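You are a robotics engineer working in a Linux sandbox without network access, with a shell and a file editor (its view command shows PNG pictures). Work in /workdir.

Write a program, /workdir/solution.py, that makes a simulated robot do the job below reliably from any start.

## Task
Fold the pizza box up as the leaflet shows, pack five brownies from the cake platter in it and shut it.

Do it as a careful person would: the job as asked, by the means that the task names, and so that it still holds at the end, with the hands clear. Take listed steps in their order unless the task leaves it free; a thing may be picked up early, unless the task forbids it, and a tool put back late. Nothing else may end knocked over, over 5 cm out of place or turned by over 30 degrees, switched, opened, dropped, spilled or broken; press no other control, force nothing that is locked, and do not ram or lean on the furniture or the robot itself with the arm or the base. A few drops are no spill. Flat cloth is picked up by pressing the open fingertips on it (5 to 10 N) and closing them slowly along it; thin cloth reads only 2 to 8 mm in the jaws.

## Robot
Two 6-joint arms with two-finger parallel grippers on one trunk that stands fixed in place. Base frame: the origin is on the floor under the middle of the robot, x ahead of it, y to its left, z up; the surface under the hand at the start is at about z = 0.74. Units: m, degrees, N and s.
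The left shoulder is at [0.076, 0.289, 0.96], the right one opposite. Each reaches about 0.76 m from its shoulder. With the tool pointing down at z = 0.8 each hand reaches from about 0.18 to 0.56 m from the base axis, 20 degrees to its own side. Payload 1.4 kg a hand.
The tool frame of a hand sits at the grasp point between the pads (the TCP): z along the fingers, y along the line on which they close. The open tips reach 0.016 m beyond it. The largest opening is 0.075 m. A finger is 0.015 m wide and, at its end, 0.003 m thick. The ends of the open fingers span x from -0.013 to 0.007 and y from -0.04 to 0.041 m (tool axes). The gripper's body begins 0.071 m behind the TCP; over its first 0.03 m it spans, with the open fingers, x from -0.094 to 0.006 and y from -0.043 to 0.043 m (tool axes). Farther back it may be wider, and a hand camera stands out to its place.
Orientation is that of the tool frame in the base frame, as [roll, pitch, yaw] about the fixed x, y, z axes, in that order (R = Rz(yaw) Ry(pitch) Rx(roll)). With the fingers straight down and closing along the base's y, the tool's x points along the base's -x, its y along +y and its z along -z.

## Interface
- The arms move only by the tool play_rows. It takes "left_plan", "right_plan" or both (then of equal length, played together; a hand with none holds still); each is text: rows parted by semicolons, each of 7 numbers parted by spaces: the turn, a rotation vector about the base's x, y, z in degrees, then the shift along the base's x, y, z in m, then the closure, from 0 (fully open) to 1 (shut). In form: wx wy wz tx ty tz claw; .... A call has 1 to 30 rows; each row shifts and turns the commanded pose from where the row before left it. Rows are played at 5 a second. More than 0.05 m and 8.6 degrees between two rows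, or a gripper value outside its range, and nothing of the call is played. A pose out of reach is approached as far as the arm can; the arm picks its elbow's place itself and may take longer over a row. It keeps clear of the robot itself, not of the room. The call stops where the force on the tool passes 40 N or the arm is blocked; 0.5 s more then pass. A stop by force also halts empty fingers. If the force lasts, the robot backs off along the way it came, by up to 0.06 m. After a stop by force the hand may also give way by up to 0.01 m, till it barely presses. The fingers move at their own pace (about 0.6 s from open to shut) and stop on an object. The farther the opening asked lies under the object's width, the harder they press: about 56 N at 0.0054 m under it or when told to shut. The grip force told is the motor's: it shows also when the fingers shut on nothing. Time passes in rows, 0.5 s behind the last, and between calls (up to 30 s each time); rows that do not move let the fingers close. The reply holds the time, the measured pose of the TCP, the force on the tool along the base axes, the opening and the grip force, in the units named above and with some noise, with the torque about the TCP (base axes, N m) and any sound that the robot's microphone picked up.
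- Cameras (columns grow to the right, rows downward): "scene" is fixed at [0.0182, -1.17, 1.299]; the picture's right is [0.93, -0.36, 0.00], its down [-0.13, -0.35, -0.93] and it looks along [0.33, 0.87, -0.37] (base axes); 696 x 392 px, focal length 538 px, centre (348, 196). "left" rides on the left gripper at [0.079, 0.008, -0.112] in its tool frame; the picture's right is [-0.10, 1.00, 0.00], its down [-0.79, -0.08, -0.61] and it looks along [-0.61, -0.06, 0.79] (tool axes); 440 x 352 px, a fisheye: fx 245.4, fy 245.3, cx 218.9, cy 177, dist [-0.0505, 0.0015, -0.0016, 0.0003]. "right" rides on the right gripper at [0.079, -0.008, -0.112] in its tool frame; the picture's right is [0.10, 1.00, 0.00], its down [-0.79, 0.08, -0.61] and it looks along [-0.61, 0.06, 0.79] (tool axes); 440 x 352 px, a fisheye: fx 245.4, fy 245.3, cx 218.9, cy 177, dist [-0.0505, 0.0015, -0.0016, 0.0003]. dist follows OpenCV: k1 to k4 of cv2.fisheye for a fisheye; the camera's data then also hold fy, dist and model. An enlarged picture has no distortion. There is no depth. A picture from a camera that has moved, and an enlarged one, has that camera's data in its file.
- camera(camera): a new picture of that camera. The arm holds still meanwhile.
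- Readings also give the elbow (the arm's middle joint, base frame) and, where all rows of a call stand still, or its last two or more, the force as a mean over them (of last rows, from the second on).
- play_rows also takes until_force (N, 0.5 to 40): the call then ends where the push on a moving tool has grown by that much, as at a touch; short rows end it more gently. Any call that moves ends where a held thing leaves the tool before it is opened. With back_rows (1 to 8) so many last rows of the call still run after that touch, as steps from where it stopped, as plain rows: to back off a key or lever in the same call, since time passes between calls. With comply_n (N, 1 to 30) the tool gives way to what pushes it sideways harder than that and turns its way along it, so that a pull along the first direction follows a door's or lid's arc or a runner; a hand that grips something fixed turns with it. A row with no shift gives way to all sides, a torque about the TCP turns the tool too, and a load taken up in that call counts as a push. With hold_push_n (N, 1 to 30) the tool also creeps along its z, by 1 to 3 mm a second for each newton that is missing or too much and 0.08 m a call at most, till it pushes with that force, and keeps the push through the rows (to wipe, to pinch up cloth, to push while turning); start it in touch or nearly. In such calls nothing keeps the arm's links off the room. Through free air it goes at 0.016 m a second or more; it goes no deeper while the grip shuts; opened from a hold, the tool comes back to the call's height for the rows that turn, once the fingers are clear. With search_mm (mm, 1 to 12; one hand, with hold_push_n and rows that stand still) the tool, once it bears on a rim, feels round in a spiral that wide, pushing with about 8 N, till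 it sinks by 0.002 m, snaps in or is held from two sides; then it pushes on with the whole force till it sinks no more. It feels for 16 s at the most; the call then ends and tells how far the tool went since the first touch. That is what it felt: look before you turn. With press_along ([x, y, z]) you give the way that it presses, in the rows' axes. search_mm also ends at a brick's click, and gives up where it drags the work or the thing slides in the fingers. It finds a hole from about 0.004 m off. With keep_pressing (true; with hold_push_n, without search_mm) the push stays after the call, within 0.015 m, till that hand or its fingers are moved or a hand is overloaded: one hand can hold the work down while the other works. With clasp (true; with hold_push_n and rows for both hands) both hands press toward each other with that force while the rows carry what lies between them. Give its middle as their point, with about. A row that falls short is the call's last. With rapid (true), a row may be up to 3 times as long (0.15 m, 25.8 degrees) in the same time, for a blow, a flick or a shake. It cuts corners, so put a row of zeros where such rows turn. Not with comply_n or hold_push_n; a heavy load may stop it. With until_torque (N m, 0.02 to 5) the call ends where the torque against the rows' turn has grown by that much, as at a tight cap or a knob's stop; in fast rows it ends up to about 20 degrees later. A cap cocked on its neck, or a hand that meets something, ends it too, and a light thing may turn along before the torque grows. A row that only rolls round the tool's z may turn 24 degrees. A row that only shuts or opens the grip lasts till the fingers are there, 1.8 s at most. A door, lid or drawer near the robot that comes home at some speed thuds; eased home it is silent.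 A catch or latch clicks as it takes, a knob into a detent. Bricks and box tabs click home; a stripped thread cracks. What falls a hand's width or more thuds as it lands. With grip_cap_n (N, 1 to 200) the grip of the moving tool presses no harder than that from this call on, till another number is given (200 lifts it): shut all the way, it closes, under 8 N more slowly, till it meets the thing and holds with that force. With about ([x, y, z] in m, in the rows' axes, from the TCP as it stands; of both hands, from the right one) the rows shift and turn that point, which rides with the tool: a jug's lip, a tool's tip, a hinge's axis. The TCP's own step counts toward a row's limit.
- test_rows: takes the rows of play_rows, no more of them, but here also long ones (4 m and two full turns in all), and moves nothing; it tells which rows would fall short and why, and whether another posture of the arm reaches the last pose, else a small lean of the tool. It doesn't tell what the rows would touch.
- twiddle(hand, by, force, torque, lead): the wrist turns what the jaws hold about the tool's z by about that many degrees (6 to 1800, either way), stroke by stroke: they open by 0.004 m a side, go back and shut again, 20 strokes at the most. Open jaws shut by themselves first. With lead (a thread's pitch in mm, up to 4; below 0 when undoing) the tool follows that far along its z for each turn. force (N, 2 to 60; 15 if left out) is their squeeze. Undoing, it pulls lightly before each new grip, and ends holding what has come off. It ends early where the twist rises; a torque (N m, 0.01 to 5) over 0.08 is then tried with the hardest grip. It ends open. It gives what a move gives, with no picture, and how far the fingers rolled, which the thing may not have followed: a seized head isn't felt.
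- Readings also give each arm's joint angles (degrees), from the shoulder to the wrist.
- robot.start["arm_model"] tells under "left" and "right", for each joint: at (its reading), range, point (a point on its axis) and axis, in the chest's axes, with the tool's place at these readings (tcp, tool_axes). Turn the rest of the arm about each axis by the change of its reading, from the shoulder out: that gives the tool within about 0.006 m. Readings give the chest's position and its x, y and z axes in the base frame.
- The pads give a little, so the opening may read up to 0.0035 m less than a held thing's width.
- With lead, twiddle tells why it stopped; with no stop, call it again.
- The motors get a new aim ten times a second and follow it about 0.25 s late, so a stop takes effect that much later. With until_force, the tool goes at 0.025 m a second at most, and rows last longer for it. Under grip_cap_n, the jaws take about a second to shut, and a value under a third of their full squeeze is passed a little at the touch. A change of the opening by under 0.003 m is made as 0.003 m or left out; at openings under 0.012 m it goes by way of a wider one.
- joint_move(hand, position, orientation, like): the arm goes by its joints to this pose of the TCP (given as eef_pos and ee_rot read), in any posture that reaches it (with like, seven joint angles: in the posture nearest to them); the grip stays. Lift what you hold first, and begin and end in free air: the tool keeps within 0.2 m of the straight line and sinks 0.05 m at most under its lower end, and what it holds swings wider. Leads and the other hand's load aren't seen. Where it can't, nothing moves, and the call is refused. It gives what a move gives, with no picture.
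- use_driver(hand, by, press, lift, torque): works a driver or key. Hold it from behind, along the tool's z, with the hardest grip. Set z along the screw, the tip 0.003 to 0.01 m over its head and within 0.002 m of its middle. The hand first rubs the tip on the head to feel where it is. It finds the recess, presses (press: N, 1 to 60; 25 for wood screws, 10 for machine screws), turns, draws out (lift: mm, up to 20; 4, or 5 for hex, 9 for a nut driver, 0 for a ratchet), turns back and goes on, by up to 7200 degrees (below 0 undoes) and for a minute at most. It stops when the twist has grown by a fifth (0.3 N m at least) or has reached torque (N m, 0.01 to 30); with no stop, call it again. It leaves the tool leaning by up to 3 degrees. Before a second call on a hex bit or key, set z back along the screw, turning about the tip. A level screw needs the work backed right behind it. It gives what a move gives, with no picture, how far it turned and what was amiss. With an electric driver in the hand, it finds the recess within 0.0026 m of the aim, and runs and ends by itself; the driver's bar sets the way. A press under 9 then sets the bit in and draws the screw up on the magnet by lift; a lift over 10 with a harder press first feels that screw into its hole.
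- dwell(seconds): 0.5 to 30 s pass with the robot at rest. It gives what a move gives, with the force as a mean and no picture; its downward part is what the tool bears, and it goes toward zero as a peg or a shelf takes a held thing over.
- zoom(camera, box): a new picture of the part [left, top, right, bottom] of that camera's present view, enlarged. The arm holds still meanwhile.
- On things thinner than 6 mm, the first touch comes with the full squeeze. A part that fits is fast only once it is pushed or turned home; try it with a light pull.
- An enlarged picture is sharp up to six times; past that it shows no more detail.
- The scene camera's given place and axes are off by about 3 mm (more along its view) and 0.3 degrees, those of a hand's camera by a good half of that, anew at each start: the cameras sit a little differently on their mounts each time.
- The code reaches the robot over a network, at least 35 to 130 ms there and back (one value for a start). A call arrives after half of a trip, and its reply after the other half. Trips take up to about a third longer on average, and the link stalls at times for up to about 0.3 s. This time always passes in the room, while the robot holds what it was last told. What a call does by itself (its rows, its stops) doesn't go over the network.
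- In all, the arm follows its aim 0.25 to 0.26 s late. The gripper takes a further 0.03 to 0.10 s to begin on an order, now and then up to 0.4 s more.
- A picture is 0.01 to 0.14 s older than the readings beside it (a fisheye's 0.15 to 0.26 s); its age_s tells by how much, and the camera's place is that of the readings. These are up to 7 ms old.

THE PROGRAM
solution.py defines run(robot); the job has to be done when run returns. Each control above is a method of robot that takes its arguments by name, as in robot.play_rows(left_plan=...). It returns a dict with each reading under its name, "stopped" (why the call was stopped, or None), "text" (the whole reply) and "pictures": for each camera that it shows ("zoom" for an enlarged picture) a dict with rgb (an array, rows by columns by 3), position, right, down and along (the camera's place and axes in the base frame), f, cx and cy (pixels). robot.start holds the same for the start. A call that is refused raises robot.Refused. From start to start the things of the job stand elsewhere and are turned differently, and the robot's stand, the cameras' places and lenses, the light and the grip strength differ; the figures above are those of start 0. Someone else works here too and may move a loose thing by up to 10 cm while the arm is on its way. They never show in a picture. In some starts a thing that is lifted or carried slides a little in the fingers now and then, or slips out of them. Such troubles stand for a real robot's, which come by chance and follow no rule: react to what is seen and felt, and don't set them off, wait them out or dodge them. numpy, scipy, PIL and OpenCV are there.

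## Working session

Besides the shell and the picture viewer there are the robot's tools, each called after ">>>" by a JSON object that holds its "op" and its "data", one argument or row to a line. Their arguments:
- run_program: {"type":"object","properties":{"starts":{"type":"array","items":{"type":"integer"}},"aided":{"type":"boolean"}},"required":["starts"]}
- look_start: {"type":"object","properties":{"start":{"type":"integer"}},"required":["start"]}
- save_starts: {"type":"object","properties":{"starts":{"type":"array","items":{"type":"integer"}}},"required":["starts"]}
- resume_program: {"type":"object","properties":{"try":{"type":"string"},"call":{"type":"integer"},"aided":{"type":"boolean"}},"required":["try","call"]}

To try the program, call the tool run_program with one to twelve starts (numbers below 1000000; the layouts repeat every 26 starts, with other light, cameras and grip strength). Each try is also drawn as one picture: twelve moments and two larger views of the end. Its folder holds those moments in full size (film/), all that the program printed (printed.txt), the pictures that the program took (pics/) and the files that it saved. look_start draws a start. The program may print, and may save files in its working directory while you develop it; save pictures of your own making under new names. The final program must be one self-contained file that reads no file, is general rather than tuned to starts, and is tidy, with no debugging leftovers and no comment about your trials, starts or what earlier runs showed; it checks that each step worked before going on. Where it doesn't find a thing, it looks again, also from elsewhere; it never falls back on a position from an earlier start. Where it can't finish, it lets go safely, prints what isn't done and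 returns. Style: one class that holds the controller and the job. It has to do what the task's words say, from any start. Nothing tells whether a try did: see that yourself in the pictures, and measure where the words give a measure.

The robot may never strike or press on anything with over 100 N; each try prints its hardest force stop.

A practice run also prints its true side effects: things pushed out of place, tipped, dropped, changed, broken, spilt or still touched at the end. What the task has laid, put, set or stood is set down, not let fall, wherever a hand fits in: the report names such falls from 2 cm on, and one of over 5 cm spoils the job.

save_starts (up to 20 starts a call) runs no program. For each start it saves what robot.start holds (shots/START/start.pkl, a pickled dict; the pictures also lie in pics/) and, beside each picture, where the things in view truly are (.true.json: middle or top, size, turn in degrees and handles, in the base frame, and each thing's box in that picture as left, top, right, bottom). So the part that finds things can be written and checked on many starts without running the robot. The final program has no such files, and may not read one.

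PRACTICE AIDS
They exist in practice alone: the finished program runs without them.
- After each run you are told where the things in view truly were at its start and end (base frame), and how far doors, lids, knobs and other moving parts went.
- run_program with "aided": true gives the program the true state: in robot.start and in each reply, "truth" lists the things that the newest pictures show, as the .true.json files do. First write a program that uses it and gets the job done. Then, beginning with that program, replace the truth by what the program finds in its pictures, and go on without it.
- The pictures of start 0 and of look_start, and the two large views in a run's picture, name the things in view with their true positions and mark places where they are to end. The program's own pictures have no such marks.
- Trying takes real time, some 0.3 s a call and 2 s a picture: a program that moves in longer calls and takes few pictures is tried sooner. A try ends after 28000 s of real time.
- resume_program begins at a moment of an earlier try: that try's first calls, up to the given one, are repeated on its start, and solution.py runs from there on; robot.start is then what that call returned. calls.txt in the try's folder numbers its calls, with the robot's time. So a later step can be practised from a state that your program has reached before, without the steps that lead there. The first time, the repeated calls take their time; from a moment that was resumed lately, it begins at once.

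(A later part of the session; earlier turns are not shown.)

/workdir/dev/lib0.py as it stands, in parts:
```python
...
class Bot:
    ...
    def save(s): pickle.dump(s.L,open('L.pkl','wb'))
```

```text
truly, at the start (base frame, m): pizza box middle [0.377, 0.054, 0.741], turned -174.0 degrees; brownie middle [0.566, 0.21, 0.757], turned -87.0 degrees; pizza box inside top [0.377, 0.052, 0.743], turned -174.0 degrees; brownie middle [0.564, 0.132, 0.757], turned -92.0 degrees; brownie middle [0.566, -0.023, 0.757], turned -88.0 degrees; brownie middle [0.565, -0.1, 0.757], turned -87.0 degrees; brownie middle [0.565, 0.055, 0.757], turned -91.0 degrees; pizza box inner wall middle [0.359, 0.237, 0.741], turned to 0.0 degrees (shut 90.0, open 0.0); pizza box wall top middle [0.361, 0.209, 0.741], turned to -0.0 degrees (shut 90.0, open 0.0); pizza box front wall middle [0.364, 0.18, 0.741], turned to -0.0 degrees (shut 90.0, open 0.0); pizza box right back ear middle [0.268, -0.084, 0.741], turned to 0.0 degrees (shut 90.0, open 0.0); pizza box back wall middle [0.389, -0.073, 0.741], turned to -0.0 degrees (shut 90.0, open 0.0); pizza box right lid wing middle [0.29, -0.209, 0.741], turned to 0.0 degrees (shut 90.0, open 0.0); pizza box left front ear middle [0.486, 0.193, 0.741], turned to -0.0 degrees (shut 90.0, open 0.0); pizza box lid middle [0.401, -0.194, 0.741], turned to 0.0 degrees (shut 90.0, open 0.0); pizza box right front ear middle [0.243, 0.169, 0.741], turned to -0.0 degrees (shut 90.0, open 0.0)
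truly, at the end (base frame, m): pizza box middle [0.379, 0.054, 0.741], turned -175.0 degrees; brownie middle [0.422, -0.009, 0.753], turned 6.0 degrees; pizza box inside top [0.379, 0.052, 0.743], turned -175.0 degrees; brownie middle [0.343, -0.012, 0.753], turned 5.0 degrees; brownie middle [0.417, 0.061, 0.753], turned -174.0 degrees; brownie middle [0.337, 0.056, 0.753], turned -178.0 degrees; brownie middle [0.414, 0.109, 0.753], turned -174.0 degrees; pizza box lid flap middle [0.413, -0.311, 0.741], turned to 0.0 degrees (shut 90.0, open 0.0); pizza box inner wall middle [0.361, 0.238, 0.742], turned to -0.0 degrees (shut 90.0, open 0.0); pizza box right lid wing middle [0.29, -0.208, 0.742], turned to 0.0 degrees (shut 90.0, open 0.0); pizza box wall top middle [0.364, 0.21, 0.742], turned to -0.0 degrees (shut 90.0, open 0.0); pizza box lid middle [0.402, -0.194, 0.741], turned to -0.0 degrees (shut 90.0, open 0.0); pizza box front wall middle [0.367, 0.181, 0.742], turned to 0.0 degrees (shut 90.0, open 0.0); pizza box right front ear middle [0.245, 0.17, 0.742], turned to 0.0 degrees (shut 90.0, open 0.0); pizza box left lid wing middle [0.514, -0.187, 0.742], turned to 0.0 degrees (shut 90.0, open 0.0); pizza box left front ear middle [0.488, 0.193, 0.742], turned to 0.0 degrees (shut 90.0, open 0.0)
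truly, parts that move: pizza box inner wall turns from 90 (shut) to 0 (open) degrees: 0 at the start, 0 to 0 on the way, -0 at the end; pizza box wall top turns from 90 (shut) to 0 (open) degrees: -0 at the start, -0 to -0 on the way, -0 at the end; pizza box front wall turns from 90 (shut) to 0 (open) degrees: -0 at the start, -0 to -0 on the way, 0 at the end; pizza box right back ear turns from 90 (shut) to 0 (open) degrees: 0 at the start, 0 to 0 on the way, 0 at the end; pizza box back wall turns from 90 (shut) to 0 (open) degrees: -0 at the start, -0 to -0 on the way, 0 at the end; pizza box right lid wing turns from 90 (shut) to 0 (open) degrees: 0 at the start, 0 to 0 on the way, 0 at the end; pizza box left front ear turns from 90 (shut) to 0 (open) degrees: -0 at the start, -0 to -0 on the way, 0 at the end; pizza box lid turns from 90 (shut) to 0 (open) degrees: 0 at the start, 0 to 0 on the way, -0 at the end
stage1 #17 t24; packed #138 t209; MARK stop #138 t209 ; MARK end #140 t213 ;

start 150: the program ran to its end; ended at 195 s after 125 calls; force stops 0; side effects: none; picture: runs/111_start150/film.png
truly, at the start (base frame, m): pizza box middle [0.376, 0.053, 0.741], turned -179.0 degrees; brownie middle [0.615, -0.15, 0.757], turned -87.0 degrees; pizza box inside top [0.376, 0.051, 0.743], turned -179.0 degrees; brownie middle [0.616, 0.16, 0.757], turned -87.0 degrees; brownie middle [0.616, -0.072, 0.757], turned -88.0 degrees; brownie middle [0.614, 0.083, 0.757], turned -92.0 degrees; brownie middle [0.615, 0.005, 0.757], turned -91.0 degrees; pizza box right front ear middle [0.251, 0.178, 0.741], turned to -0.0 degrees (shut 90.0, open 0.0); pizza box front wall middle [0.373, 0.18, 0.741], turned to -0.0 degrees (shut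 90.0, open 0.0); pizza box wall top middle [0.373, 0.209, 0.741], turned to -0.0 degrees (shut 90.0, open 0.0); pizza box right side middle [0.254, 0.05, 0.741], turned to 0.0 degrees (shut 90.0, open 0.0); pizza box inner wall middle [0.372, 0.237, 0.741], turned to 0.0 degrees (shut 90.0, open 0.0); pizza box lid flap middle [0.383, -0.314, 0.741], turned to 0.0 degrees (shut 90.0, open 0.0); pizza box left front ear middle [0.495, 0.182, 0.741], turned to -0.0 degrees (shut 90.0, open 0.0); pizza box left side middle [0.498, 0.055, 0.741], turned to 0.0 degrees (shut 90.0, open 0.0); pizza box right back ear middle [0.256, -0.076, 0.741], turned to 0.0 degrees (shut 90.0, open 0.0)
truly, at the end (base frame, m): pizza box middle [0.376, 0.053, 0.741], turned -179.0 degrees; brownie middle [0.413, -0.017, 0.753], turned 1.0 degrees; pizza box inside top [0.376, 0.051, 0.743], turned -179.0 degrees; brownie middle [0.335, -0.015, 0.753], turned 3.0 degrees; brownie middle [0.418, 0.053, 0.753], turned -180.0 degrees; brownie middle [0.336, 0.052, 0.753], turned -180.0 degrees; brownie middle [0.416, 0.103, 0.753], turned -179.0 degrees; pizza box lid flap middle [0.383, -0.314, 0.742], turned to 0.0 degrees (shut 90.0, open 0.0); pizza box inner wall middle [0.372, 0.237, 0.741], turned to -0.0 degrees (shut 90.0, open 0.0); pizza box wall top middle [0.373, 0.209, 0.741], turned to -0.0 degrees (shut 90.0, open 0.0); pizza box right lid wing middle [0.268, -0.202, 0.742], turned to -0.0 degrees (shut 90.0, open 0.0); pizza box right front ear middle [0.251, 0.178, 0.742], turned to -0.0 degrees (shut 90.0, open 0.0); pizza box front wall middle [0.373, 0.18, 0.741], turned to -0.0 degrees (shut 90.0, open 0.0); pizza box lid middle [0.38, -0.197, 0.742], turned to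 -0.0 degrees (shut 90.0, open 0.0); pizza box left front ear middle [0.495, 0.182, 0.742], turned to -0.0 degrees (shut 90.0, open 0.0); pizza box left lid wing middle [0.493, -0.198, 0.742], turned to 0.0 degrees (shut 90.0, open 0.0)
truly, parts that move: pizza box right front ear turns from 90 (shut) to 0 (open) degrees: -0 at the start, -0 to -0 on the way, -0 at the end; pizza box front wall turns from 90 (shut) to 0 (open) degrees: -0 at the start, -0 to -0 on the way, -0 at the end; pizza box wall top turns from 90 (shut) to 0 (open) degrees: -0 at the start, -0 to -0 on the way, -0 at the end; pizza box right side turns from 90 (shut) to 0 (open) degrees: 0 at the start, 0 to 0 on the way, 0 at the end; pizza box inner wall turns from 90 (shut) to 0 (open) degrees: 0 at the start, 0 to 0 on the way, -0 at the end; pizza box lid flap turns from 90 (shut) to 0 (open) degrees: 0 at the start, 0 to 0 on the way, 0 at the end; pizza box left front ear turns from 90 (shut) to 0 (open) degrees: -0 at the start, -0 to -0 on the way, -0 at the end; pizza box left side turns from 90 (shut) to 0 (open) degrees: 0 at the start, 0 to 0 on the way, 0 at the end
stage1 #17 t23; packed #123 t191; MARK stop #123 t191 ; MARK end #125 t195 ;

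start 93: the program ran to its end; ended at 225 s after 152 calls; force stops 0; side effects: none; picture: runs/111_start93/film.png
truly, at the start (base frame, m): pizza box middle [0.395, 0.103, 0.741], turned 157.0 degrees; brownie middle [0.615, 0.005, 0.757], turned -91.0 degrees; pizza box inside top [0.394, 0.101, 0.743], turned 157.0 degrees; brownie middle [0.616, 0.16, 0.757], turned -87.0 degrees; brownie middle [0.614, 0.083, 0.757], turned -92.0 degrees; brownie middle [0.616, -0.072, 0.757], turned -88.0 degrees; brownie middle [0.615, -0.15, 0.757], turned -87.0 degrees; pizza box lid middle [0.299, -0.127, 0.741], turned to -0.0 degrees (shut 90.0, open 0.0); pizza box right side middle [0.282, 0.15, 0.741], turned to 0.0 degrees (shut 90.0, open 0.0); pizza box right front ear middle [0.331, 0.268, 0.741], turned to -0.0 degrees (shut 90.0, open 0.0); pizza box left lid wing middle [0.402, -0.173, 0.741], turned to 0.0 degrees (shut 90.0, open 0.0); pizza box lid flap middle [0.254, -0.236, 0.741], turned to 0.0 degrees (shut 90.0, open 0.0); pizza box right lid wing middle [0.194, -0.088, 0.741], turned to 0.0 degrees (shut 90.0, open 0.0); pizza box back wall middle [0.346, -0.015, 0.741], turned to -0.0 degrees (shut 90.0, open 0.0); pizza box right back ear middle [0.233, 0.033, 0.741], turned to 0.0 degrees (shut 90.0, open 0.0); pizza box front wall middle [0.443, 0.221, 0.741], turned to -0.0 degrees (shut 90.0, open 0.0)
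truly, at the end (base frame, m): pizza box middle [0.395, 0.103, 0.741], turned 157.0 degrees; brownie middle [0.406, 0.033, 0.753], turned -22.0 degrees; pizza box inside top [0.394, 0.101, 0.743], turned 157.0 degrees; brownie middle [0.335, 0.065, 0.753], turned -22.0 degrees; brownie middle [0.429, 0.086, 0.753], turned 158.0 degrees; brownie middle [0.357, 0.118, 0.753], turned 157.0 degrees; brownie middle [0.45, 0.13, 0.762], turned -22.0 degrees; pizza box right front ear middle [0.331, 0.268, 0.742], turned to 0.0 degrees (shut 90.0, open 0.0); pizza box lid flap middle [0.254, -0.236, 0.741], turned to 0.0 degrees (shut 90.0, open 0.0); pizza box inner wall middle [0.465, 0.274, 0.742], turned to -0.0 degrees (shut 90.0, open 0.0); pizza box wall top middle [0.454, 0.247, 0.742], turned to -0.0 degrees (shut 90.0, open 0.0); pizza box front wall middle [0.443, 0.221, 0.741], turned to 0.0 degrees (shut 90.0, open 0.0); pizza box right side middle [0.282, 0.15, 0.741], turned to 0.0 degrees (shut 90.0, open 0.0); pizza box left lid wing middle [0.402, -0.173, 0.741], turned to 0.0 degrees (shut 90.0, open 0.0); pizza box lid middle [0.299, -0.127, 0.741], turned to -0.0 degrees (shut 90.0, open 0.0); pizza box left front ear middle [0.556, 0.174, 0.742], turned to 0.0 degrees (shut 90.0, open 0.0)
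truly, parts that move: pizza box lid turns from 90 (shut) to 0 (open) degrees: -0 at the start, -0 to -0 on the way, -0 at the end; pizza box right side turns from 90 (shut) to 0 (open) degrees: 0 at the start, 0 to 0 on the way, 0 at the end; pizza box right front ear turns from 90 (shut) to 0 (open) degrees: -0 at the start, -0 to -0 on the way, 0 at the end; pizza box left lid wing turns from 90 (shut) to 0 (open) degrees: 0 at the start, 0 to 0 on the way, 0 at the end; pizza box lid flap turns from 90 (shut) to 0 (open) degrees: 0 at the start, 0 to 0 on the way, 0 at the end; pizza box right lid wing turns from 90 (shut) to 0 (open) degrees: 0 at the start, 0 to 0 on the way, -0 at the end; pizza box back wall turns from 90 (shut) to 0 (open) degrees: -0 at the start, -0 to -0 on the way, 0 at the end; pizza box right back ear turns from 90 (shut) to 0 (open) degrees: 0 at the start, 0 to 0 on the way, 0 at the end
stage1 #17 t22; packed #150 t221; MARK stop #150 t221 ; MARK end #152 t225 ;

start 20: the program ran to its end; ended at 189 s after 127 calls; force stops 0; side effects: none; picture: runs/111_start20/film.png
truly, at the start (base frame, m): pizza box middle [0.376, 0.053, 0.741], turned -179.0 degrees; brownie middle [0.615, -0.15, 0.757], turned -87.0 degrees; pizza box inside top [0.376, 0.051, 0.743], turned -179.0 degrees; brownie middle [0.616, 0.16, 0.757], turned -87.0 degrees; brownie middle [0.616, -0.072, 0.757], turned -88.0 degrees; brownie middle [0.614, 0.083, 0.757], turned -92.0 degrees; brownie middle [0.615, 0.005, 0.757], turned -91.0 degrees; pizza box right front ear middle [0.251, 0.178, 0.741], turned to -0.0 degrees (shut 90.0, open 0.0); pizza box front wall middle [0.373, 0.18, 0.741], turned to -0.0 degrees (shut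 90.0, open 0.0); pizza box wall top middle [0.373, 0.209, 0.741], turned to -0.0 degrees (shut 90.0, open 0.0); pizza box right side middle [0.254, 0.05, 0.741], turned to 0.0 degrees (shut 90.0, open 0.0); pizza box inner wall middle [0.372, 0.237, 0.741], turned to 0.0 degrees (shut 90.0, open 0.0); pizza box lid flap middle [0.382, -0.314, 0.741], turned to 0.0 degrees (shut 90.0, open 0.0); pizza box left front ear middle [0.495, 0.182, 0.741], turned to -0.0 degrees (shut 90.0, open 0.0); pizza box left side middle [0.498, 0.055, 0.741], turned to 0.0 degrees (shut 90.0, open 0.0); pizza box right back ear middle [0.256, -0.076, 0.741], turned to 0.0 degrees (shut 90.0, open 0.0)
truly, at the end (base frame, m): pizza box middle [0.378, 0.053, 0.741], turned -179.0 degrees; brownie middle [0.415, -0.009, 0.753], turned 1.0 degrees; pizza box inside top [0.378, 0.051, 0.743], turned -179.0 degrees; brownie middle [0.335, -0.018, 0.753], turned 1.0 degrees; brownie middle [0.419, 0.065, 0.753], turned -179.0 degrees; brownie middle [0.339, 0.053, 0.753], turned -179.0 degrees; brownie middle [0.337, 0.107, 0.753], turned -179.0 degrees; pizza box lid flap middle [0.385, -0.314, 0.741], turned to 0.0 degrees (shut 90.0, open 0.0); pizza box inner wall middle [0.375, 0.238, 0.742], turned to -0.0 degrees (shut 90.0, open 0.0); pizza box wall top middle [0.375, 0.209, 0.742], turned to -0.0 degrees (shut 90.0, open 0.0); pizza box right lid wing middle [0.271, -0.202, 0.741], turned to 0.0 degrees (shut 90.0, open 0.0); pizza box right front ear middle [0.254, 0.178, 0.742], turned to 0.0 degrees (shut 90.0, open 0.0); pizza box front wall middle [0.376, 0.18, 0.742], turned to 0.0 degrees (shut 90.0, open 0.0); pizza box lid middle [0.383, -0.196, 0.741], turned to -0.0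 degrees (shut 90.0, open 0.0); pizza box left front ear middle [0.498, 0.183, 0.742], turned to -0.0 degrees (shut 90.0, open 0.0); pizza box left lid wing middle [0.495, -0.197, 0.742], turned to 0.0 degrees (shut 90.0, open 0.0)
truly, parts that move: pizza box right front ear turns from 90 (shut) to 0 (open) degrees: -0 at the start, -0 to -0 on the way, 0 at the end; pizza box front wall turns from 90 (shut) to 0 (open) degrees: -0 at the start, -0 to -0 on the way, 0 at the end; pizza box wall top turns from 90 (shut) to 0 (open) degrees: -0 at the start, -0 to -0 on the way, -0 at the end; pizza box right side turns from 90 (shut) to 0 (open) degrees: 0 at the start, 0 to 0 on the way, 0 at the end; pizza box inner wall turns from 90 (shut) to 0 (open) degrees: 0 at the start, 0 to 0 on the way, -0 at the end; pizza box lid flap turns from 90 (shut) to 0 (open) degrees: 0 at the start, 0 to 0 on the way, 0 at the end; pizza box left front ear turns from 90 (shut) to 0 (open) degrees: -0 at the start, -0 to -0 on the way, -0 at the end; pizza box left side turns from 90 (shut) to 0 (open) degrees: 0 at the start, 0 to 0 on the way, 0 at the end
stage1 #17 t22; packed #125 t186; MARK stop #125 t186 ; MARK end #127 t189 ;

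start 46: the program ran to its end; ended at 191 s after 129 calls; force stops 0; side effects: none; picture: runs/111_start46/film.png
truly, at the start (base frame, m): pizza box middle [0.376, 0.053, 0.741], turned -179.0 degrees; brownie middle [0.615, -0.15, 0.757], turned -87.0 degrees; pizza box inside top [0.376, 0.051, 0.743], turned -179.0 degrees; brownie middle [0.616, 0.16, 0.757], turned -87.0 degrees; brownie middle [0.616, -0.072, 0.757], turned -88.0 degrees; brownie middle [0.614, 0.083, 0.757], turned -92.0 degrees; brownie middle [0.615, 0.005, 0.757], turned -91.0 degrees; pizza box right front ear middle [0.251, 0.178, 0.741], turned to -0.0 degrees (shut 90.0, open 0.0); pizza box right lid wing middle [0.268, -0.202, 0.741], turned to 0.0 degrees (shut 90.0, open 0.0); pizza box right back ear middle [0.256, -0.076, 0.741], turned to 0.0 degrees (shut 90.0, open 0.0); pizza box front wall middle [0.373, 0.18, 0.741], turned to -0.0 degrees (shut 90.0, open 0.0); pizza box wall top middle [0.373, 0.209, 0.741], turned to -0.0 degrees (shut 90.0, open 0.0); pizza box right side middle [0.254, 0.05, 0.741], turned to 0.0 degrees (shut 90.0, open 0.0); pizza box lid middle [0.38, -0.197, 0.741], turned to 0.0 degrees (shut 90.0, open 0.0); pizza box back wall middle [0.378, -0.075, 0.741], turned to -0.0 degrees (shut 90.0, open 0.0); pizza box inner wall middle [0.372, 0.237, 0.741], turned to 0.0 degrees (shut 90.0, open 0.0)
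truly, at the end (base frame, m): pizza box middle [0.377, 0.053, 0.741], turned -179.0 degrees; brownie middle [0.41, -0.002, 0.753], turned 2.0 degrees; pizza box inside top [0.377, 0.051, 0.743], turned -179.0 degrees; brownie middle [0.336, -0.014, 0.753], turned 2.0 degrees; brownie middle [0.42, 0.053, 0.753], turned -179.0 degrees; brownie middle [0.341, 0.058, 0.753], turned -179.0 degrees; brownie middle [0.419, 0.103, 0.753], turned -175.0 degrees; pizza box lid flap middle [0.384, -0.314, 0.741], turned to 0.0 degrees (shut 90.0, open 0.0); pizza box inner wall middle [0.373, 0.237, 0.742], turned to -0.0 degrees (shut 90.0, open 0.0); pizza box wall top middle [0.374, 0.209, 0.742], turned to -0.0 degrees (shut 90.0, open 0.0); pizza box right lid wing middle [0.269, -0.202, 0.741], turned to 0.0 degrees (shut 90.0, open 0.0); pizza box right front ear middle [0.252, 0.178, 0.742], turned to 0.0 degrees (shut 90.0, open 0.0); pizza box front wall middle [0.374, 0.18, 0.742], turned to 0.0 degrees (shut 90.0, open 0.0); pizza box lid middle [0.381, -0.196, 0.741], turned to -0.0 degrees (shut 90.0, open 0.0); pizza box left front ear middle [0.496, 0.183, 0.742], turned to -0.0 degrees (shut 90.0, open 0.0); pizza box left lid wing middle [0.494, -0.198, 0.742], turned to 0.0 degrees (shut 90.0, open 0.0)
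truly, parts that move: pizza box right front ear turns from 90 (shut) to 0 (open) degrees: -0 at the start, -0 to -0 on the way, 0 at the end; pizza box right lid wing turns from 90 (shut) to 0 (open) degrees: 0 at the start, 0 to 0 on the way, 0 at the end; pizza box right back ear turns from 90 (shut) to 0 (open) degrees: 0 at the start, 0 to 0 on the way, 0 at the end; pizza box front wall turns from 90 (shut) to 0 (open) degrees: -0 at the start, -0 to -0 on the way, 0 at the end; pizza box wall top turns from 90 (shut) to 0 (open) degrees: -0 at the start, -0 to -0 on the way, -0 at the end; pizza box right side turns from 90 (shut) to 0 (open) degrees: 0 at the start, 0 to 0 on the way, 0 at the end; pizza box lid turns from 90 (shut) to 0 (open) degrees: 0 at the start, 0 to 0 on the way, -0 at the end; pizza box back wall turns from 90 (shut) to 0 (open) degrees: -0 at the start, -0 to -0 on the way, 0 at the end
stage1 #17 t23; packed #127 t187; MARK stop #127 t187 ; MARK end #129 t191 ;

start 12: the program ran to its end; ended at 208 s after 131 calls; force stops 0; side effects: none; picture: runs/111_start12/film.png
truly, at the start (base frame, m): pizza box middle [0.377, 0.054, 0.741], turned -174.0 degrees; brownie middle [0.566, 0.21, 0.757], turned -87.0 degrees; pizza box inside top [0.377, 0.052, 0.743], turned -174.0 degrees; brownie middle [0.564, 0.133, 0.757], turned -92.0 degrees; brownie middle [0.566, -0.022, 0.757], turned -88.0 degrees; brownie middle [0.565, -0.1, 0.757], turned -87.0 degrees; brownie middle [0.565, 0.055, 0.757], turned -91.0 degrees; pizza box right back ear middle [0.268, -0.084, 0.741], turned to 0.0 degrees (shut 90.0, open 0.0); pizza box right lid wing middle [0.29, -0.209, 0.741], turned to 0.0 degrees (shut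 90.0, open 0.0); pizza box back wall middle [0.389, -0.073, 0.741], turned to -0.0 degrees (shut 90.0, open 0.0); pizza box right side middle [0.255, 0.042, 0.741], turned to 0.0 degrees (shut 90.0, open 0.0); pizza box lid middle [0.401, -0.194, 0.741], turned to 0.0 degrees (shut 90.0, open 0.0); pizza box left back ear middle [0.511, -0.06, 0.741], turned to 0.0 degrees (shut 90.0, open 0.0); pizza box left lid wing middle [0.513, -0.186, 0.741], turned to 0.0 degrees (shut 90.0, open 0.0); pizza box lid flap middle [0.413, -0.311, 0.741], turned to 0.0 degrees (shut 90.0, open 0.0); pizza box right front ear middle [0.243, 0.169, 0.741], turned to -0.0 degrees (shut 90.0, open 0.0)
truly, at the end (base frame, m): pizza box middle [0.377, 0.054, 0.741], turned -174.0 degrees; brownie middle [0.421, 0.003, 0.753], turned -175.0 degrees; pizza box inside top [0.377, 0.052, 0.743], turned -174.0 degrees; brownie middle [0.341, -0.001, 0.753], turned -175.0 degrees; brownie middle [0.421, 0.055, 0.753], turned -175.0 degrees; brownie middle [0.338, 0.049, 0.753], turned -175.0 degrees; brownie middle [0.413, 0.104, 0.753], turned -174.0 degrees; pizza box lid flap middle [0.413, -0.311, 0.741], turned to 0.0 degrees (shut 90.0, open 0.0); pizza box inner wall middle [0.358, 0.238, 0.741], turned to -0.0 degrees (shut 90.0, open 0.0); pizza box right lid wing middle [0.29, -0.209, 0.741], turned to 0.0 degrees (shut 90.0, open 0.0); pizza box wall top middle [0.361, 0.209, 0.741], turned to -0.0 degrees (shut 90.0, open 0.0); pizza box lid middle [0.401, -0.194, 0.741], turned to -0.0 degrees (shut 90.0, open 0.0); pizza box front wall middle [0.364, 0.181, 0.741], turned to 0.0 degrees (shut 90.0, open 0.0); pizza box right front ear middle [0.243, 0.169, 0.741], turned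 to -0.0 degrees (shut 90.0, open 0.0); pizza box left lid wing middle [0.513, -0.186, 0.741], turned to 0.0 degrees (shut 90.0, open 0.0); pizza box left front ear middle [0.485, 0.193, 0.741], turned to 0.0 degrees (shut 90.0, open 0.0)
truly, parts that move: pizza box right back ear turns from 90 (shut) to 0 (open) degrees: 0 at the start, 0 to 0 on the way, 0 at the end; pizza box right lid wing turns from 90 (shut) to 0 (open) degrees: 0 at the start, 0 to 0 on the way, 0 at the end; pizza box back wall turns from 90 (shut) to 0 (open) degrees: -0 at the start, -0 to -0 on the way, 0 at the end; pizza box right side turns from 90 (shut) to 0 (open) degrees: 0 at the start, 0 to 0 on the way, 0 at the end; pizza box lid turns from 90 (shut) to 0 (open) degrees: 0 at the start, 0 to 0 on the way, -0 at the end; pizza box left back ear turns from 90 (shut) to 0 (open) degrees: 0 at the start, 0 to 0 on the way, 0 at the end; pizza box left lid wing turns from 90 (shut) to 0 (open) degrees: 0 at the start, 0 to 0 on the way, 0 at the end; pizza box lid flap turns from 90 (shut) to 0 (open) degrees: 0 at the start, 0 to 0 on the way, 0 at the end
stage1 #17 t26; packed #129 t204; MARK stop #129 t204 ; MARK end #131 t208 ;

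start 15: the program ran to its end; ended at 192 s after 125 calls; force stops 0; side effects: none; picture: runs/111_start15/film.png
truly, at the start (base frame, m): pizza box middle [0.395, 0.103, 0.741], turned 157.0 degrees; brownie middle [0.615, 0.005, 0.757], turned -91.0 degrees; pizza box inside top [0.394, 0.101, 0.743], turned 157.0 degrees; brownie middle [0.616, 0.16, 0.757], turned -87.0 degrees; brownie middle [0.614, 0.083, 0.757], turned -92.0 degrees; brownie middle [0.616, -0.072, 0.757], turned -88.0 degrees; brownie middle [0.615, -0.15, 0.757], turned -87.0 degrees; pizza box right side middle [0.282, 0.15, 0.741], turned to 0.0 degrees (shut 90.0, open 0.0); pizza box right front ear middle [0.331, 0.268, 0.741], turned to -0.0 degrees (shut 90.0, open 0.0); pizza box right back ear middle [0.233, 0.033, 0.741], turned to 0.0 degrees (shut 90.0, open 0.0); pizza box front wall middle [0.443, 0.221, 0.741], turned to -0.0 degrees (shut 90.0, open 0.0); pizza box back wall middle [0.346, -0.015, 0.741], turned to -0.0 degrees (shut 90.0, open 0.0); pizza box wall top middle [0.454, 0.247, 0.741], turned to -0.0 degrees (shut 90.0, open 0.0); pizza box inner wall middle [0.465, 0.274, 0.741], turned to 0.0 degrees (shut 90.0, open 0.0); pizza box lid flap middle [0.254, -0.236, 0.741], turned to 0.0 degrees (shut 90.0, open 0.0); pizza box left side middle [0.508, 0.056, 0.741], turned to 0.0 degrees (shut 90.0, open 0.0)
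truly, at the end (base frame, m): pizza box middle [0.395, 0.103, 0.741], turned 158.0 degrees; brownie middle [0.404, 0.03, 0.753], turned -22.0 degrees; pizza box inside top [0.395, 0.101, 0.743], turned 158.0 degrees; brownie middle [0.335, 0.068, 0.753], turned -22.0 degrees; brownie middle [0.429, 0.083, 0.753], turned 157.0 degrees; brownie middle [0.362, 0.122, 0.753], turned 157.0 degrees; brownie middle [0.451, 0.126, 0.763], turned -22.0 degrees; pizza box right front ear middle [0.331, 0.267, 0.742], turned to 0.0 degrees (shut 90.0, open 0.0); pizza box lid flap middle [0.255, -0.236, 0.741], turned to 0.0 degrees (shut 90.0, open 0.0); pizza box inner wall middle [0.466, 0.274, 0.742], turned to -0.0 degrees (shut 90.0, open 0.0); pizza box wall top middle [0.455, 0.247, 0.742], turned to -0.0 degrees (shut 90.0, open 0.0); pizza box front wall middle [0.444, 0.221, 0.742], turned to 0.0 degrees (shut 90.0, open 0.0); pizza box left lid wing middle [0.402, -0.173, 0.742], turned to 0.0 degrees (shut 90.0, open 0.0); pizza box right side middle [0.283, 0.15, 0.742], turned to 0.0 degrees (shut 90.0, open 0.0); pizza box lid middle [0.3, -0.127, 0.741], turned to -0.0 degrees (shut 90.0, open 0.0); pizza box left front ear middle [0.557, 0.174, 0.742], turned to 0.0 degrees (shut 90.0, open 0.0)
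truly, parts that move: pizza box right side turns from 90 (shut) to 0 (open) degrees: 0 at the start, 0 to 0 on the way, 0 at the end; pizza box right front ear turns from 90 (shut) to 0 (open) degrees: -0 at the start, -0 to -0 on the way, 0 at the end; pizza box right back ear turns from 90 (shut) to 0 (open) degrees: 0 at the start, 0 to 0 on the way, 0 at the end; pizza box front wall turns from 90 (shut) to 0 (open) degrees: -0 at the start, -0 to -0 on the way, 0 at the end; pizza box back wall turns from 90 (shut) to 0 (open) degrees: -0 at the start, -0 to -0 on the way, 0 at the end; pizza box wall top turns from 90 (shut) to 0 (open) degrees: -0 at the start, -0 to -0 on the way, -0 at the end; pizza box inner wall turns from 90 (shut) to 0 (open) degrees: 0 at the start, 0 to 0 on the way, -0 at the end; pizza box lid flap turns from 90 (shut) to 0 (open) degrees: 0 at the start, 0 to 0 on the way, 0 at the end
stage1 #17 t22; packed #123 t188; MARK stop #123 t188 ; MARK end #125 t192 ;

start 3: the program ran to its end; ended at 186 s after 121 calls; force stops 0; side effects: none; picture: runs/111_start3/film.png
truly, at the start (base frame, m): pizza box middle [0.379, -0.087, 0.741], turned 165.0 degrees; brownie middle [0.616, 0.11, 0.757], turned -87.0 degrees; pizza box inside top [0.379, -0.089, 0.743], turned 165.0 degrees; brownie middle [0.615, -0.2, 0.757], turned -87.0 degrees; brownie middle [0.615, -0.045, 0.757], turned -91.0 degrees; brownie middle [0.614, 0.033, 0.757], turned -92.0 degrees; brownie middle [0.616, -0.122, 0.757], turned -88.0 degrees; pizza box back wall middle [0.346, -0.21, 0.741], turned to -0.0 degrees (shut 90.0, open 0.0); pizza box right front ear middle [0.295, 0.068, 0.741], turned to -0.0 degrees (shut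 90.0, open 0.0); pizza box lid middle [0.314, -0.328, 0.741], turned to -0.0 degrees (shut 90.0, open 0.0); pizza box right back ear middle [0.228, -0.177, 0.741], turned to 0.0 degrees (shut 90.0, open 0.0); pizza box inner wall middle [0.428, 0.091, 0.741], turned to 0.0 degrees (shut 90.0, open 0.0); pizza box wall top middle [0.42, 0.064, 0.741], turned to -0.0 degrees (shut 90.0, open 0.0); pizza box front wall middle [0.413, 0.036, 0.741], turned to -0.0 degrees (shut 90.0, open 0.0); pizza box left back ear middle [0.464, -0.242, 0.741], turned to 0.0 degrees (shut 90.0, open 0.0); pizza box right lid wing middle [0.205, -0.302, 0.741], turned to 0.0 degrees (shut 90.0, open 0.0)
truly, at the end (base frame, m): pizza box middle [0.379, -0.087, 0.741], turned 165.0 degrees; brownie middle [0.404, -0.149, 0.753], turned -15.0 degrees; pizza box inside top [0.379, -0.089, 0.743], turned 165.0 degrees; brownie middle [0.326, -0.126, 0.753], turned -15.0 degrees; brownie middle [0.415, -0.101, 0.753], turned -15.0 degrees; brownie middle [0.346, -0.07, 0.753], turned 164.0 degrees; brownie middle [0.436, -0.053, 0.753], turned 165.0 degrees; pizza box lid flap middle [0.283, -0.441, 0.741], turned to 0.0 degrees (shut 90.0, open 0.0); pizza box lid middle [0.314, -0.328, 0.741], turned to -0.0 degrees (shut 90.0, open 0.0); pizza box left lid wing middle [0.421, -0.361, 0.741], turned to 0.0 degrees (shut 90.0, open 0.0); pizza box right lid wing middle [0.205, -0.302, 0.741], turned to -0.0 degrees (shut 90.0, open 0.0); pizza box back wall middle [0.346, -0.21, 0.741], turned to 0.0 degrees (shut 90.0, open 0.0); pizza box left back ear middle [0.464, -0.242, 0.741], turned to 0.0 degrees (shut 90.0, open 0.0); pizza box right back ear middle [0.228, -0.177, 0.742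], turned to 0.0 degrees (shut 90.0, open 0.0); pizza box left side middle [0.497, -0.119, 0.741], turned to 0.0 degrees (shut 90.0, open 0.0); pizza box inner wall middle [0.428, 0.091, 0.742], turned to -0.0 degrees (shut 90.0, open 0.0)
truly, parts that move: pizza box back wall turns from 90 (shut) to 0 (open) degrees: -0 at the start, -0 to -0 on the way, 0 at the end; pizza box right front ear turns from 90 (shut) to 0 (open) degrees: -0 at the start, -0 to -0 on the way, -0 at the end; pizza box lid turns from 90 (shut) to 0 (open) degrees: -0 at the start, -0 to -0 on the way, -0 at the end; pizza box right back ear turns from 90 (shut) to 0 (open) degrees: 0 at the start, 0 to 0 on the way, 0 at the end; pizza box inner wall turns from 90 (shut) to 0 (open) degrees: 0 at the start, 0 to 0 on the way, -0 at the end; pizza box wall top turns from 90 (shut) to 0 (open) degrees: -0 at the start, -0 to -0 on the way, -0 at the end; pizza box front wall turns from 90 (shut) to 0 (open) degrees: -0 at the start, -0 to -0 on the way, 0 at the end; pizza box left back ear turns from 90 (shut) to 0 (open) degrees: 0 at the start, 0 to 0 on the way, 0 at the end
stage1 #17 t22; packed #119 t182; MARK stop #119 t182 ; MARK end #121 t186 ;

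start 7: the program ran to its end; ended at 195 s after 126 calls; force stops 0; side effects: none; picture: runs/111_start7/film.png
truly, at the start (base frame, m): pizza box middle [0.446, 0.147, 0.741], turned 180.0 degrees; brownie middle [0.666, -0.022, 0.757], turned -88.0 degrees; pizza box inside top [0.446, 0.145, 0.743], turned 180.0 degrees; brownie middle [0.664, 0.133, 0.757], turned -92.0 degrees; brownie middle [0.666, 0.21, 0.757], turned -87.0 degrees; brownie middle [0.665, -0.1, 0.757], turned -87.0 degrees; brownie middle [0.665, 0.055, 0.757], turned -91.0 degrees; pizza box right front ear middle [0.325, 0.275, 0.741], turned to -0.0 degrees (shut 90.0, open 0.0); pizza box right lid wing middle [0.334, -0.105, 0.741], turned to 0.0 degrees (shut 90.0, open 0.0); pizza box right side middle [0.324, 0.147, 0.741], turned to 0.0 degrees (shut 90.0, open 0.0); pizza box right back ear middle [0.324, 0.021, 0.741], turned to 0.0 degrees (shut 90.0, open 0.0); pizza box front wall middle [0.447, 0.274, 0.741], turned to -0.0 degrees (shut 90.0, open 0.0); pizza box wall top middle [0.447, 0.303, 0.741], turned to -0.0 degrees (shut 90.0, open 0.0); pizza box inner wall middle [0.447, 0.332, 0.741], turned to 0.0 degrees (shut 90.0, open 0.0); pizza box lid middle [0.446, -0.102, 0.741], turned to 0.0 degrees (shut 90.0, open 0.0); pizza box back wall middle [0.446, 0.02, 0.741], turned to -0.0 degrees (shut 90.0, open 0.0)
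truly, at the end (base frame, m): pizza box middle [0.447, 0.147, 0.741], turned 180.0 degrees; brownie middle [0.485, 0.088, 0.753], turned 2.0 degrees; pizza box inside top [0.447, 0.146, 0.743], turned 180.0 degrees; brownie middle [0.409, 0.087, 0.753], turned 1.0 degrees; brownie middle [0.489, 0.142, 0.753], turned 180.0 degrees; brownie middle [0.406, 0.142, 0.753], turned 179.0 degrees; brownie middle [0.488, 0.192, 0.753], turned 180.0 degrees; pizza box right front ear middle [0.325, 0.275, 0.742], turned to 0.0 degrees (shut 90.0, open 0.0); pizza box inner wall middle [0.447, 0.332, 0.742], turned to 0.0 degrees (shut 90.0, open 0.0); pizza box wall top middle [0.447, 0.303, 0.742], turned to 0.0 degrees (shut 90.0, open 0.0); pizza box front wall middle [0.447, 0.275, 0.742], turned to 0.0 degrees (shut 90.0, open 0.0); pizza box lid flap middle [0.446, -0.22, 0.741], turned to 0.0 degrees (shut 90.0, open 0.0); pizza box right side middle [0.325, 0.148, 0.741], turned to 0.0 degrees (shut 90.0, open 0.0); pizza box left front ear middle [0.569, 0.274, 0.742], turned to 0.0 degrees (shut 90.0, open 0.0); pizza box right lid wing middle [0.334, -0.105, 0.742], turned to 0.0 degrees (shut 90.0, open 0.0)
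truly, parts that move: pizza box right front ear turns from 90 (shut) to 0 (open) degrees: -0 at the start, -0 to -0 on the way, 0 at the end; pizza box right lid wing turns from 90 (shut) to 0 (open) degrees: 0 at the start, 0 to 0 on the way, 0 at the end; pizza box right side turns from 90 (shut) to 0 (open) degrees: 0 at the start, 0 to 0 on the way, 0 at the end; pizza box right back ear turns from 90 (shut) to 0 (open) degrees: 0 at the start, 0 to 0 on the way, 0 at the end; pizza box front wall turns from 90 (shut) to 0 (open) degrees: -0 at the start, -0 to -0 on the way, 0 at the end; pizza box wall top turns from 90 (shut) to 0 (open) degrees: -0 at the start, -0 to -0 on the way, 0 at the end; pizza box inner wall turns from 90 (shut) to 0 (open) degrees: 0 at the start, 0 to 0 on the way, 0 at the end; pizza box lid turns from 90 (shut) to 0 (open) degrees: 0 at the start, 0 to 0 on the way, -0 at the end
stage1 #17 t24; packed #124 t191; MARK stop #124 t191 ; MARK end #126 t195 ;
```

```bash
cd /workdir; cat /tmp/gr3.py | head -30; python3 /tmp/gr3.py 111 | tail -64 | cut -c1-200; ls runs/111_start90; grep -n -i "stop\|block" runs/111_start90/log.txt | cut -c1-260 | head
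```

```text
import pickle,numpy as np,glob,re,sys
from scipy.spatial.transform import Rotation as Ro
def pit(r,h):
    R=Ro.from_euler('xyz',r[h+'_ee_rot'],degrees=True).as_matrix(); return np.degrees(np.arctan2(-R[2,0]*-1,-R[2,2]))
D=[]
for d in sorted(sum([glob.glob('/workdir/runs/%s_start*'%p) for p in sys.argv[1:]],[])):
  try: T=pickle.load(open(d+'/trace.pkl','rb'))
  except Exception: continue
  Z={int(m[0]):float(m[1]) for m in re.findall(r'#(\d+) t\d+ \S+\s+\|[lr] -?\d+,-?\d+,(-?\d+)',open(d+'/log.txt').read())}
  st={};c=0
  for n,name,k,r in T:
    if name!='play_rows': continue
    for h in ('left','right'):
      if h+'_plan' not in k: continue
      cl={x.split()[6] for x in k[h+'_plan'].split(';')}; e=(n,r[h+'_grip_width']*1e3,r[h+'_gripper_force'],pit(r,h),Z.get(n,np.nan))
      if k.get('grip_cap_n',99)<5 and cl=={'1.00000'} and 30<e[1]<50: st[h]=[e]
      elif h in st and cl=={'1.00000'}: st[h].append(e)
      elif h in st:
        s=st.pop(h)
        if len(s)>5 and s[-1][1]>28: D.append((c,h=='right',s[0][3],s[-1][3],s[-3][1],s[-3][1]-s[-1][1],max(s[-1][2],s[-2][2]),s[-2][4],s[-1][4])); c+=1
D=np.array(D); dp=abs(D[:,2])-abs(D[:,3]); print(len(D),D[:3].round())
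for a,b in ((-40,5),(5,12),(12,20),(20,28),(28,36),(36,70)):
    m=(dp>=a)&(dp<b)
    if m.any(): print(a,b,'n',m.sum(),'slots',np.bincount(D[m,0].astype(int),minlength=5)[:5],'steps',(D[m,5]>1.5).sum(),'maxg',np.sort(D[m,6])[-3:],'z down %.1f home %.1f'%(np.nanmean(D[m,7]),np.nanmean(D[m,8])),'max',np.nanmax(D[m,8]))
print(D[D[:,5]>1.5].round(1))
60 [[  0.   0. -51. -47.  42.   0.   3.  21.  16.]
 [  1.   0. -39. -37.  41.   0.   4.  14.   9.]
 [  2.   0. -28. -27.  42.   0.   3.  21.  13.]]
-40 5 n 55 slots [11  8 12 12 12] steps 2 maxg [4.6 5.5 5.7] z down 16.5 home 11.5 max 25.0
5 12 n 5 slots [1 4 0 0 0] steps 0 maxg [2.8 3.5 4. ] z down 15.4 home 9.4 max 11.0
[[  0.    1.  -27.8 -27.2  43.3   3.2   5.7  19.   10. ]
 [  0.    1.  -23.1 -20.8  44.8   4.4   4.6  13.   12. ]]
calls.txt
film
film.png
log.txt
pics
pics.pkl
printed.txt
snaps.pkl
solution.py
trace.pkl
29:#32 t45 pick:1711  |r 167,-174,22 w71.0 g0 F-4,-2,2 ol passed its limit at 40 N (the readings are from after the stop); the commanded pose is now the measured one
30:#33 t46 pick:1711  |r 166,-174,22 w70.8 g0 F-1,-1,4 ol passed its limit at 40 N (the readings are from after the stop); the commanded pose is now the measured one
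31:#34 t48 pick:1711  |r 167,-177,18 w70.8 g0 F3,1,1 ow 4 (right hand): the arm was blocked (hand on something outside); the commanded pose is now the measured one
125:MARK stop #136 t201 
```

```bash
cd /workdir; tail -22 runs/111_start15/log.txt | cut -c1-200; sed -n 22,40p runs/111_start90/log.txt | cut -c1-200; ls runs/111_start15/pics | tail -4
```

```text
#105 t161 look_in:1806  |l -2,-0,194 w74.3 g0 F-1,1,-1 
#106 t161 look_in:1807  SEE l ok 0.98 136  est 397,107,-22.2 
#107 t164 pick:1702  |l 173,126,122 w71.3 g0 F-0,0,-0 
#109 t166 pick:1711  |l 179,147,52 w71.3 g0 F-3,-0,1 
#111 t167 pick:1721  |l 179,144,45 w71.3 g0 F-3,-1,-0 
#112 t169 pick:1723  |l 184,145,13 w71.3 g0 F-1,-1,2 
#113 t172 set_jaws:1741  |l 186,147,13 w41.6 g3 F-0,0,2 
#114 t174 pick:1732  |l 182,146,35 w41.6 g3 F-1,-0,-2 
#115 t175 carry:1763  |l 160,57,47 w41.6 g3 F1,0,-0 
#116 t177 carry:1768  |l 161,57,90 w41.6 g3 F-0,1,-1 
#117 t179 carry:1769  |l 44,56,95 w41.6 g4 F1,-1,-0 
#118 t181 place:1782  |l 39,54,19 w41.6 g3 F-0,1,2 
#119 t183 place:1782  |l 40,48,15 w41.6 g3 F0,1,2 
#120 t185 set_jaws:1741  |l 40,47,14 w61.6 g0 F0,0,0 
#121 t186 place:1784  |l 38,47,90 w61.6 g0 F-0,0,-0 
#122 t188 look_in:1806  |l -1,1,192 w73.6 g0 F1,0,-1 
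#123 t188 look_in:1807  SEE l ok 0.98 141  est 395,109,-21.8 
MARK packed #123 t188 
MARK stop #123 t188 
#124 t189 retire:1958  |l 1,1,193 w73.6 g0 F-0,-0,-0 |r 120,-550,228 w74.2 g0 F2,1,-1 
#125 t192 park:863  |l -215,283,226 w73.6 g0 F1,1,-0 
MARK end #125 t192 
#21 t31 overhead:676  |l -25,53,224 w74.9 g0 F-1,0,-1 
#23 t34 park:863  |l -33,406,224 w74.9 g0 F1,0,-0 
#24 t37 overhead:676  |r -16,-146,231 w74.9 g0 F3,1,2 
#26 t39 overhead:676  |r -36,-146,224 w74.9 g0 F-2,-1,-1 
#28 t41 pick:1702  |r 179,-168,129 w71.0 g0 F-4,-1,-0 
#29 t42 pick:1702  |r 167,-173,108 w71.0 g0 F-3,-1,-1 
#30 t43 pick:1702  |r 175,-173,124 w71.0 g0 F-3,-1,-1 
#32 t45 pick:1711  |r 167,-174,22 w71.0 g0 F-4,-2,2 ol passed its limit at 40 N (the readings are from after the stop); the commanded pose is now the measured one
#33 t46 pick:1711  |r 166,-174,22 w70.8 g0 F-1,-1,4 ol passed its limit at 40 N (the readings are from after the stop); the commanded pose is now the measured one
#34 t48 pick:1711  |r 167,-177,18 w70.8 g0 F3,1,1 ow 4 (right hand): the arm was blocked (hand on something outside); the commanded pose is now the measured one
MISS r 52
#36 t50 pick:1702  |r 203,-163,121 w71.0 g0 F4,2,0 
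#38 t51 pick:1702  |r 168,-173,121 w71.0 g0 F4,1,0 
#40 t53 pick:1711  |r 163,-180,43 w71.0 g0 F1,0,0 
#41 t54 pick:1711  |r 164,-179,48 w71.0 g0 F0,0,-0 
#43 t55 pick:1721  |r 172,-177,58 w71.0 g0 F-2,-1,0 
#44 t56 pick:1721  |r 171,-174,54 w71.0 g0 F-2,-1,0 
#45 t58 pick:1721  |r 170,-178,45 w71.0 g0 F2,2,1 
MISS r 8
134_left.json
134_left.png
149_left.json
149_left.png
```

View /workdir/runs/111_start15/film.png

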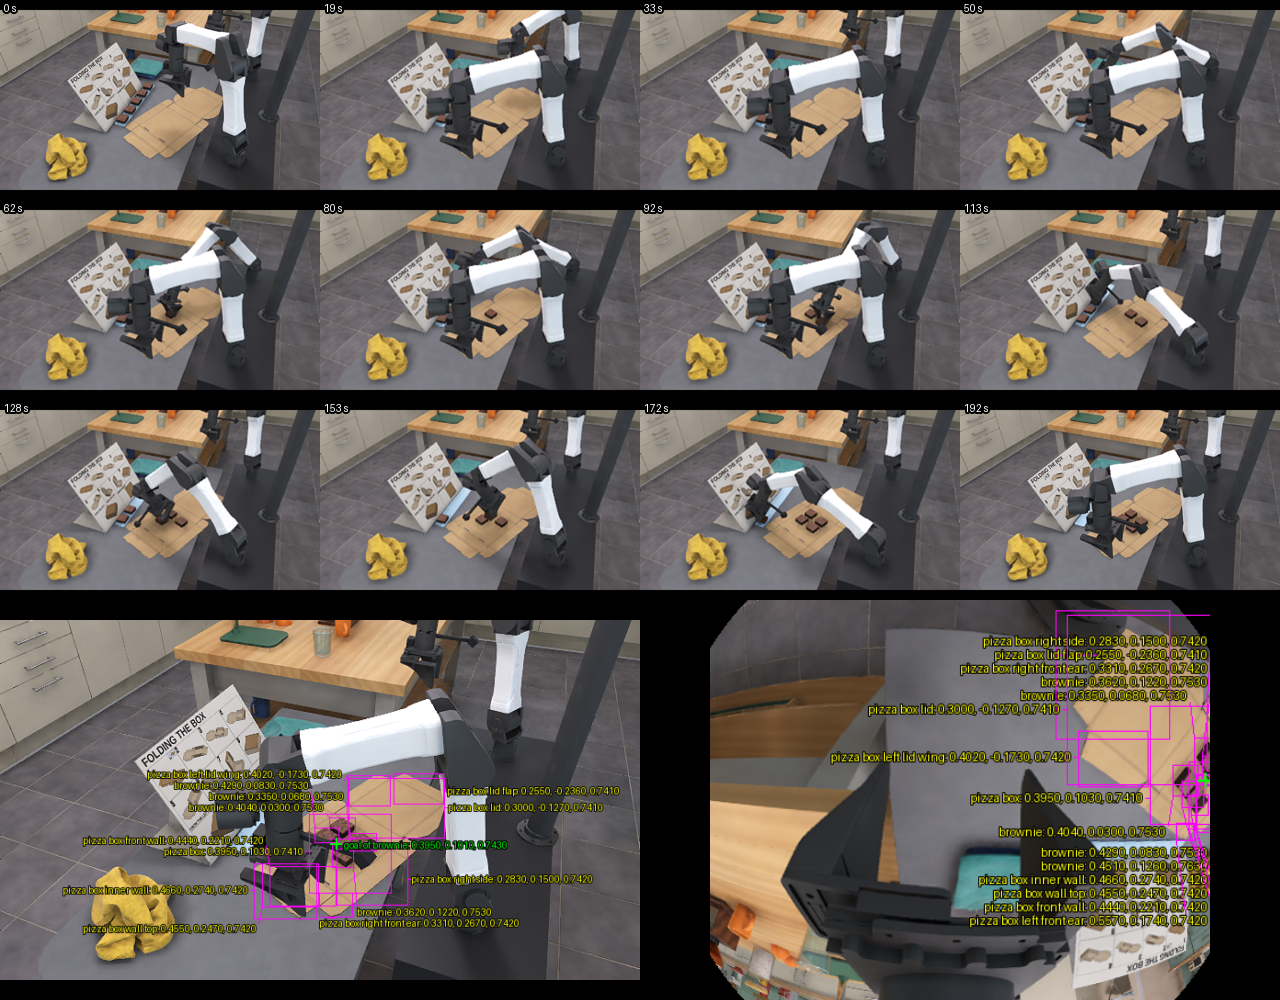

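```bash
cd /workdir; sed 's/^D=np.array(D).*/D=np.array(D); print(D.round(0)); sys.exit()/; s#%s_start\*#%s#' /tmp/gr3.py > /tmp/gr4.py; python3 /tmp/gr4.py 111_start15; python3 /tmp/gr4.py 111_start93; python3 - <<'E'
from PIL import Image
a=Image.open('/workdir/runs/111_start15/pics/149_left.png').convert('RGB'); 
import glob
b=Image.open(sorted(glob.glob('/workdir/runs/111_start93/pics/*_left.png'))[-1]).convert('RGB')
o=Image.new('RGB',(1320,528)); o.paste(a.resize((660,528)),(0,0)); o.paste(b.resize((660,528)),(660,0)); o.save('/tmp/a.png')
E
```

```text
[[  0.   1. -25. -23.  42.   0.   3.  21.  nan]
 [  1.   1. -32. -29.  42.   0.   3.  19.  10.]
 [  2.   0. -40. -35.  42.   0.   3.  20.  13.]
 [  3.   0. -34. -30.  41.  -0.   4.  15.  11.]
 [  4.   0. -29. -25.  42.   0.   3.  19.  15.]]
[[  0.   1. -31. -28.  42.   0.   3.  23.  12.]
 [  1.   1. -31. -28.  42.   0.   3.  21.   9.]
 [  2.   0. -34. -30.  42.   0.   3.  15.  10.]
 [  3.   0. -28. -26.  41.   0.   3.  12.   8.]
 [  4.   0. -40. -35.  43.   0.   2.  21.  18.]]
```

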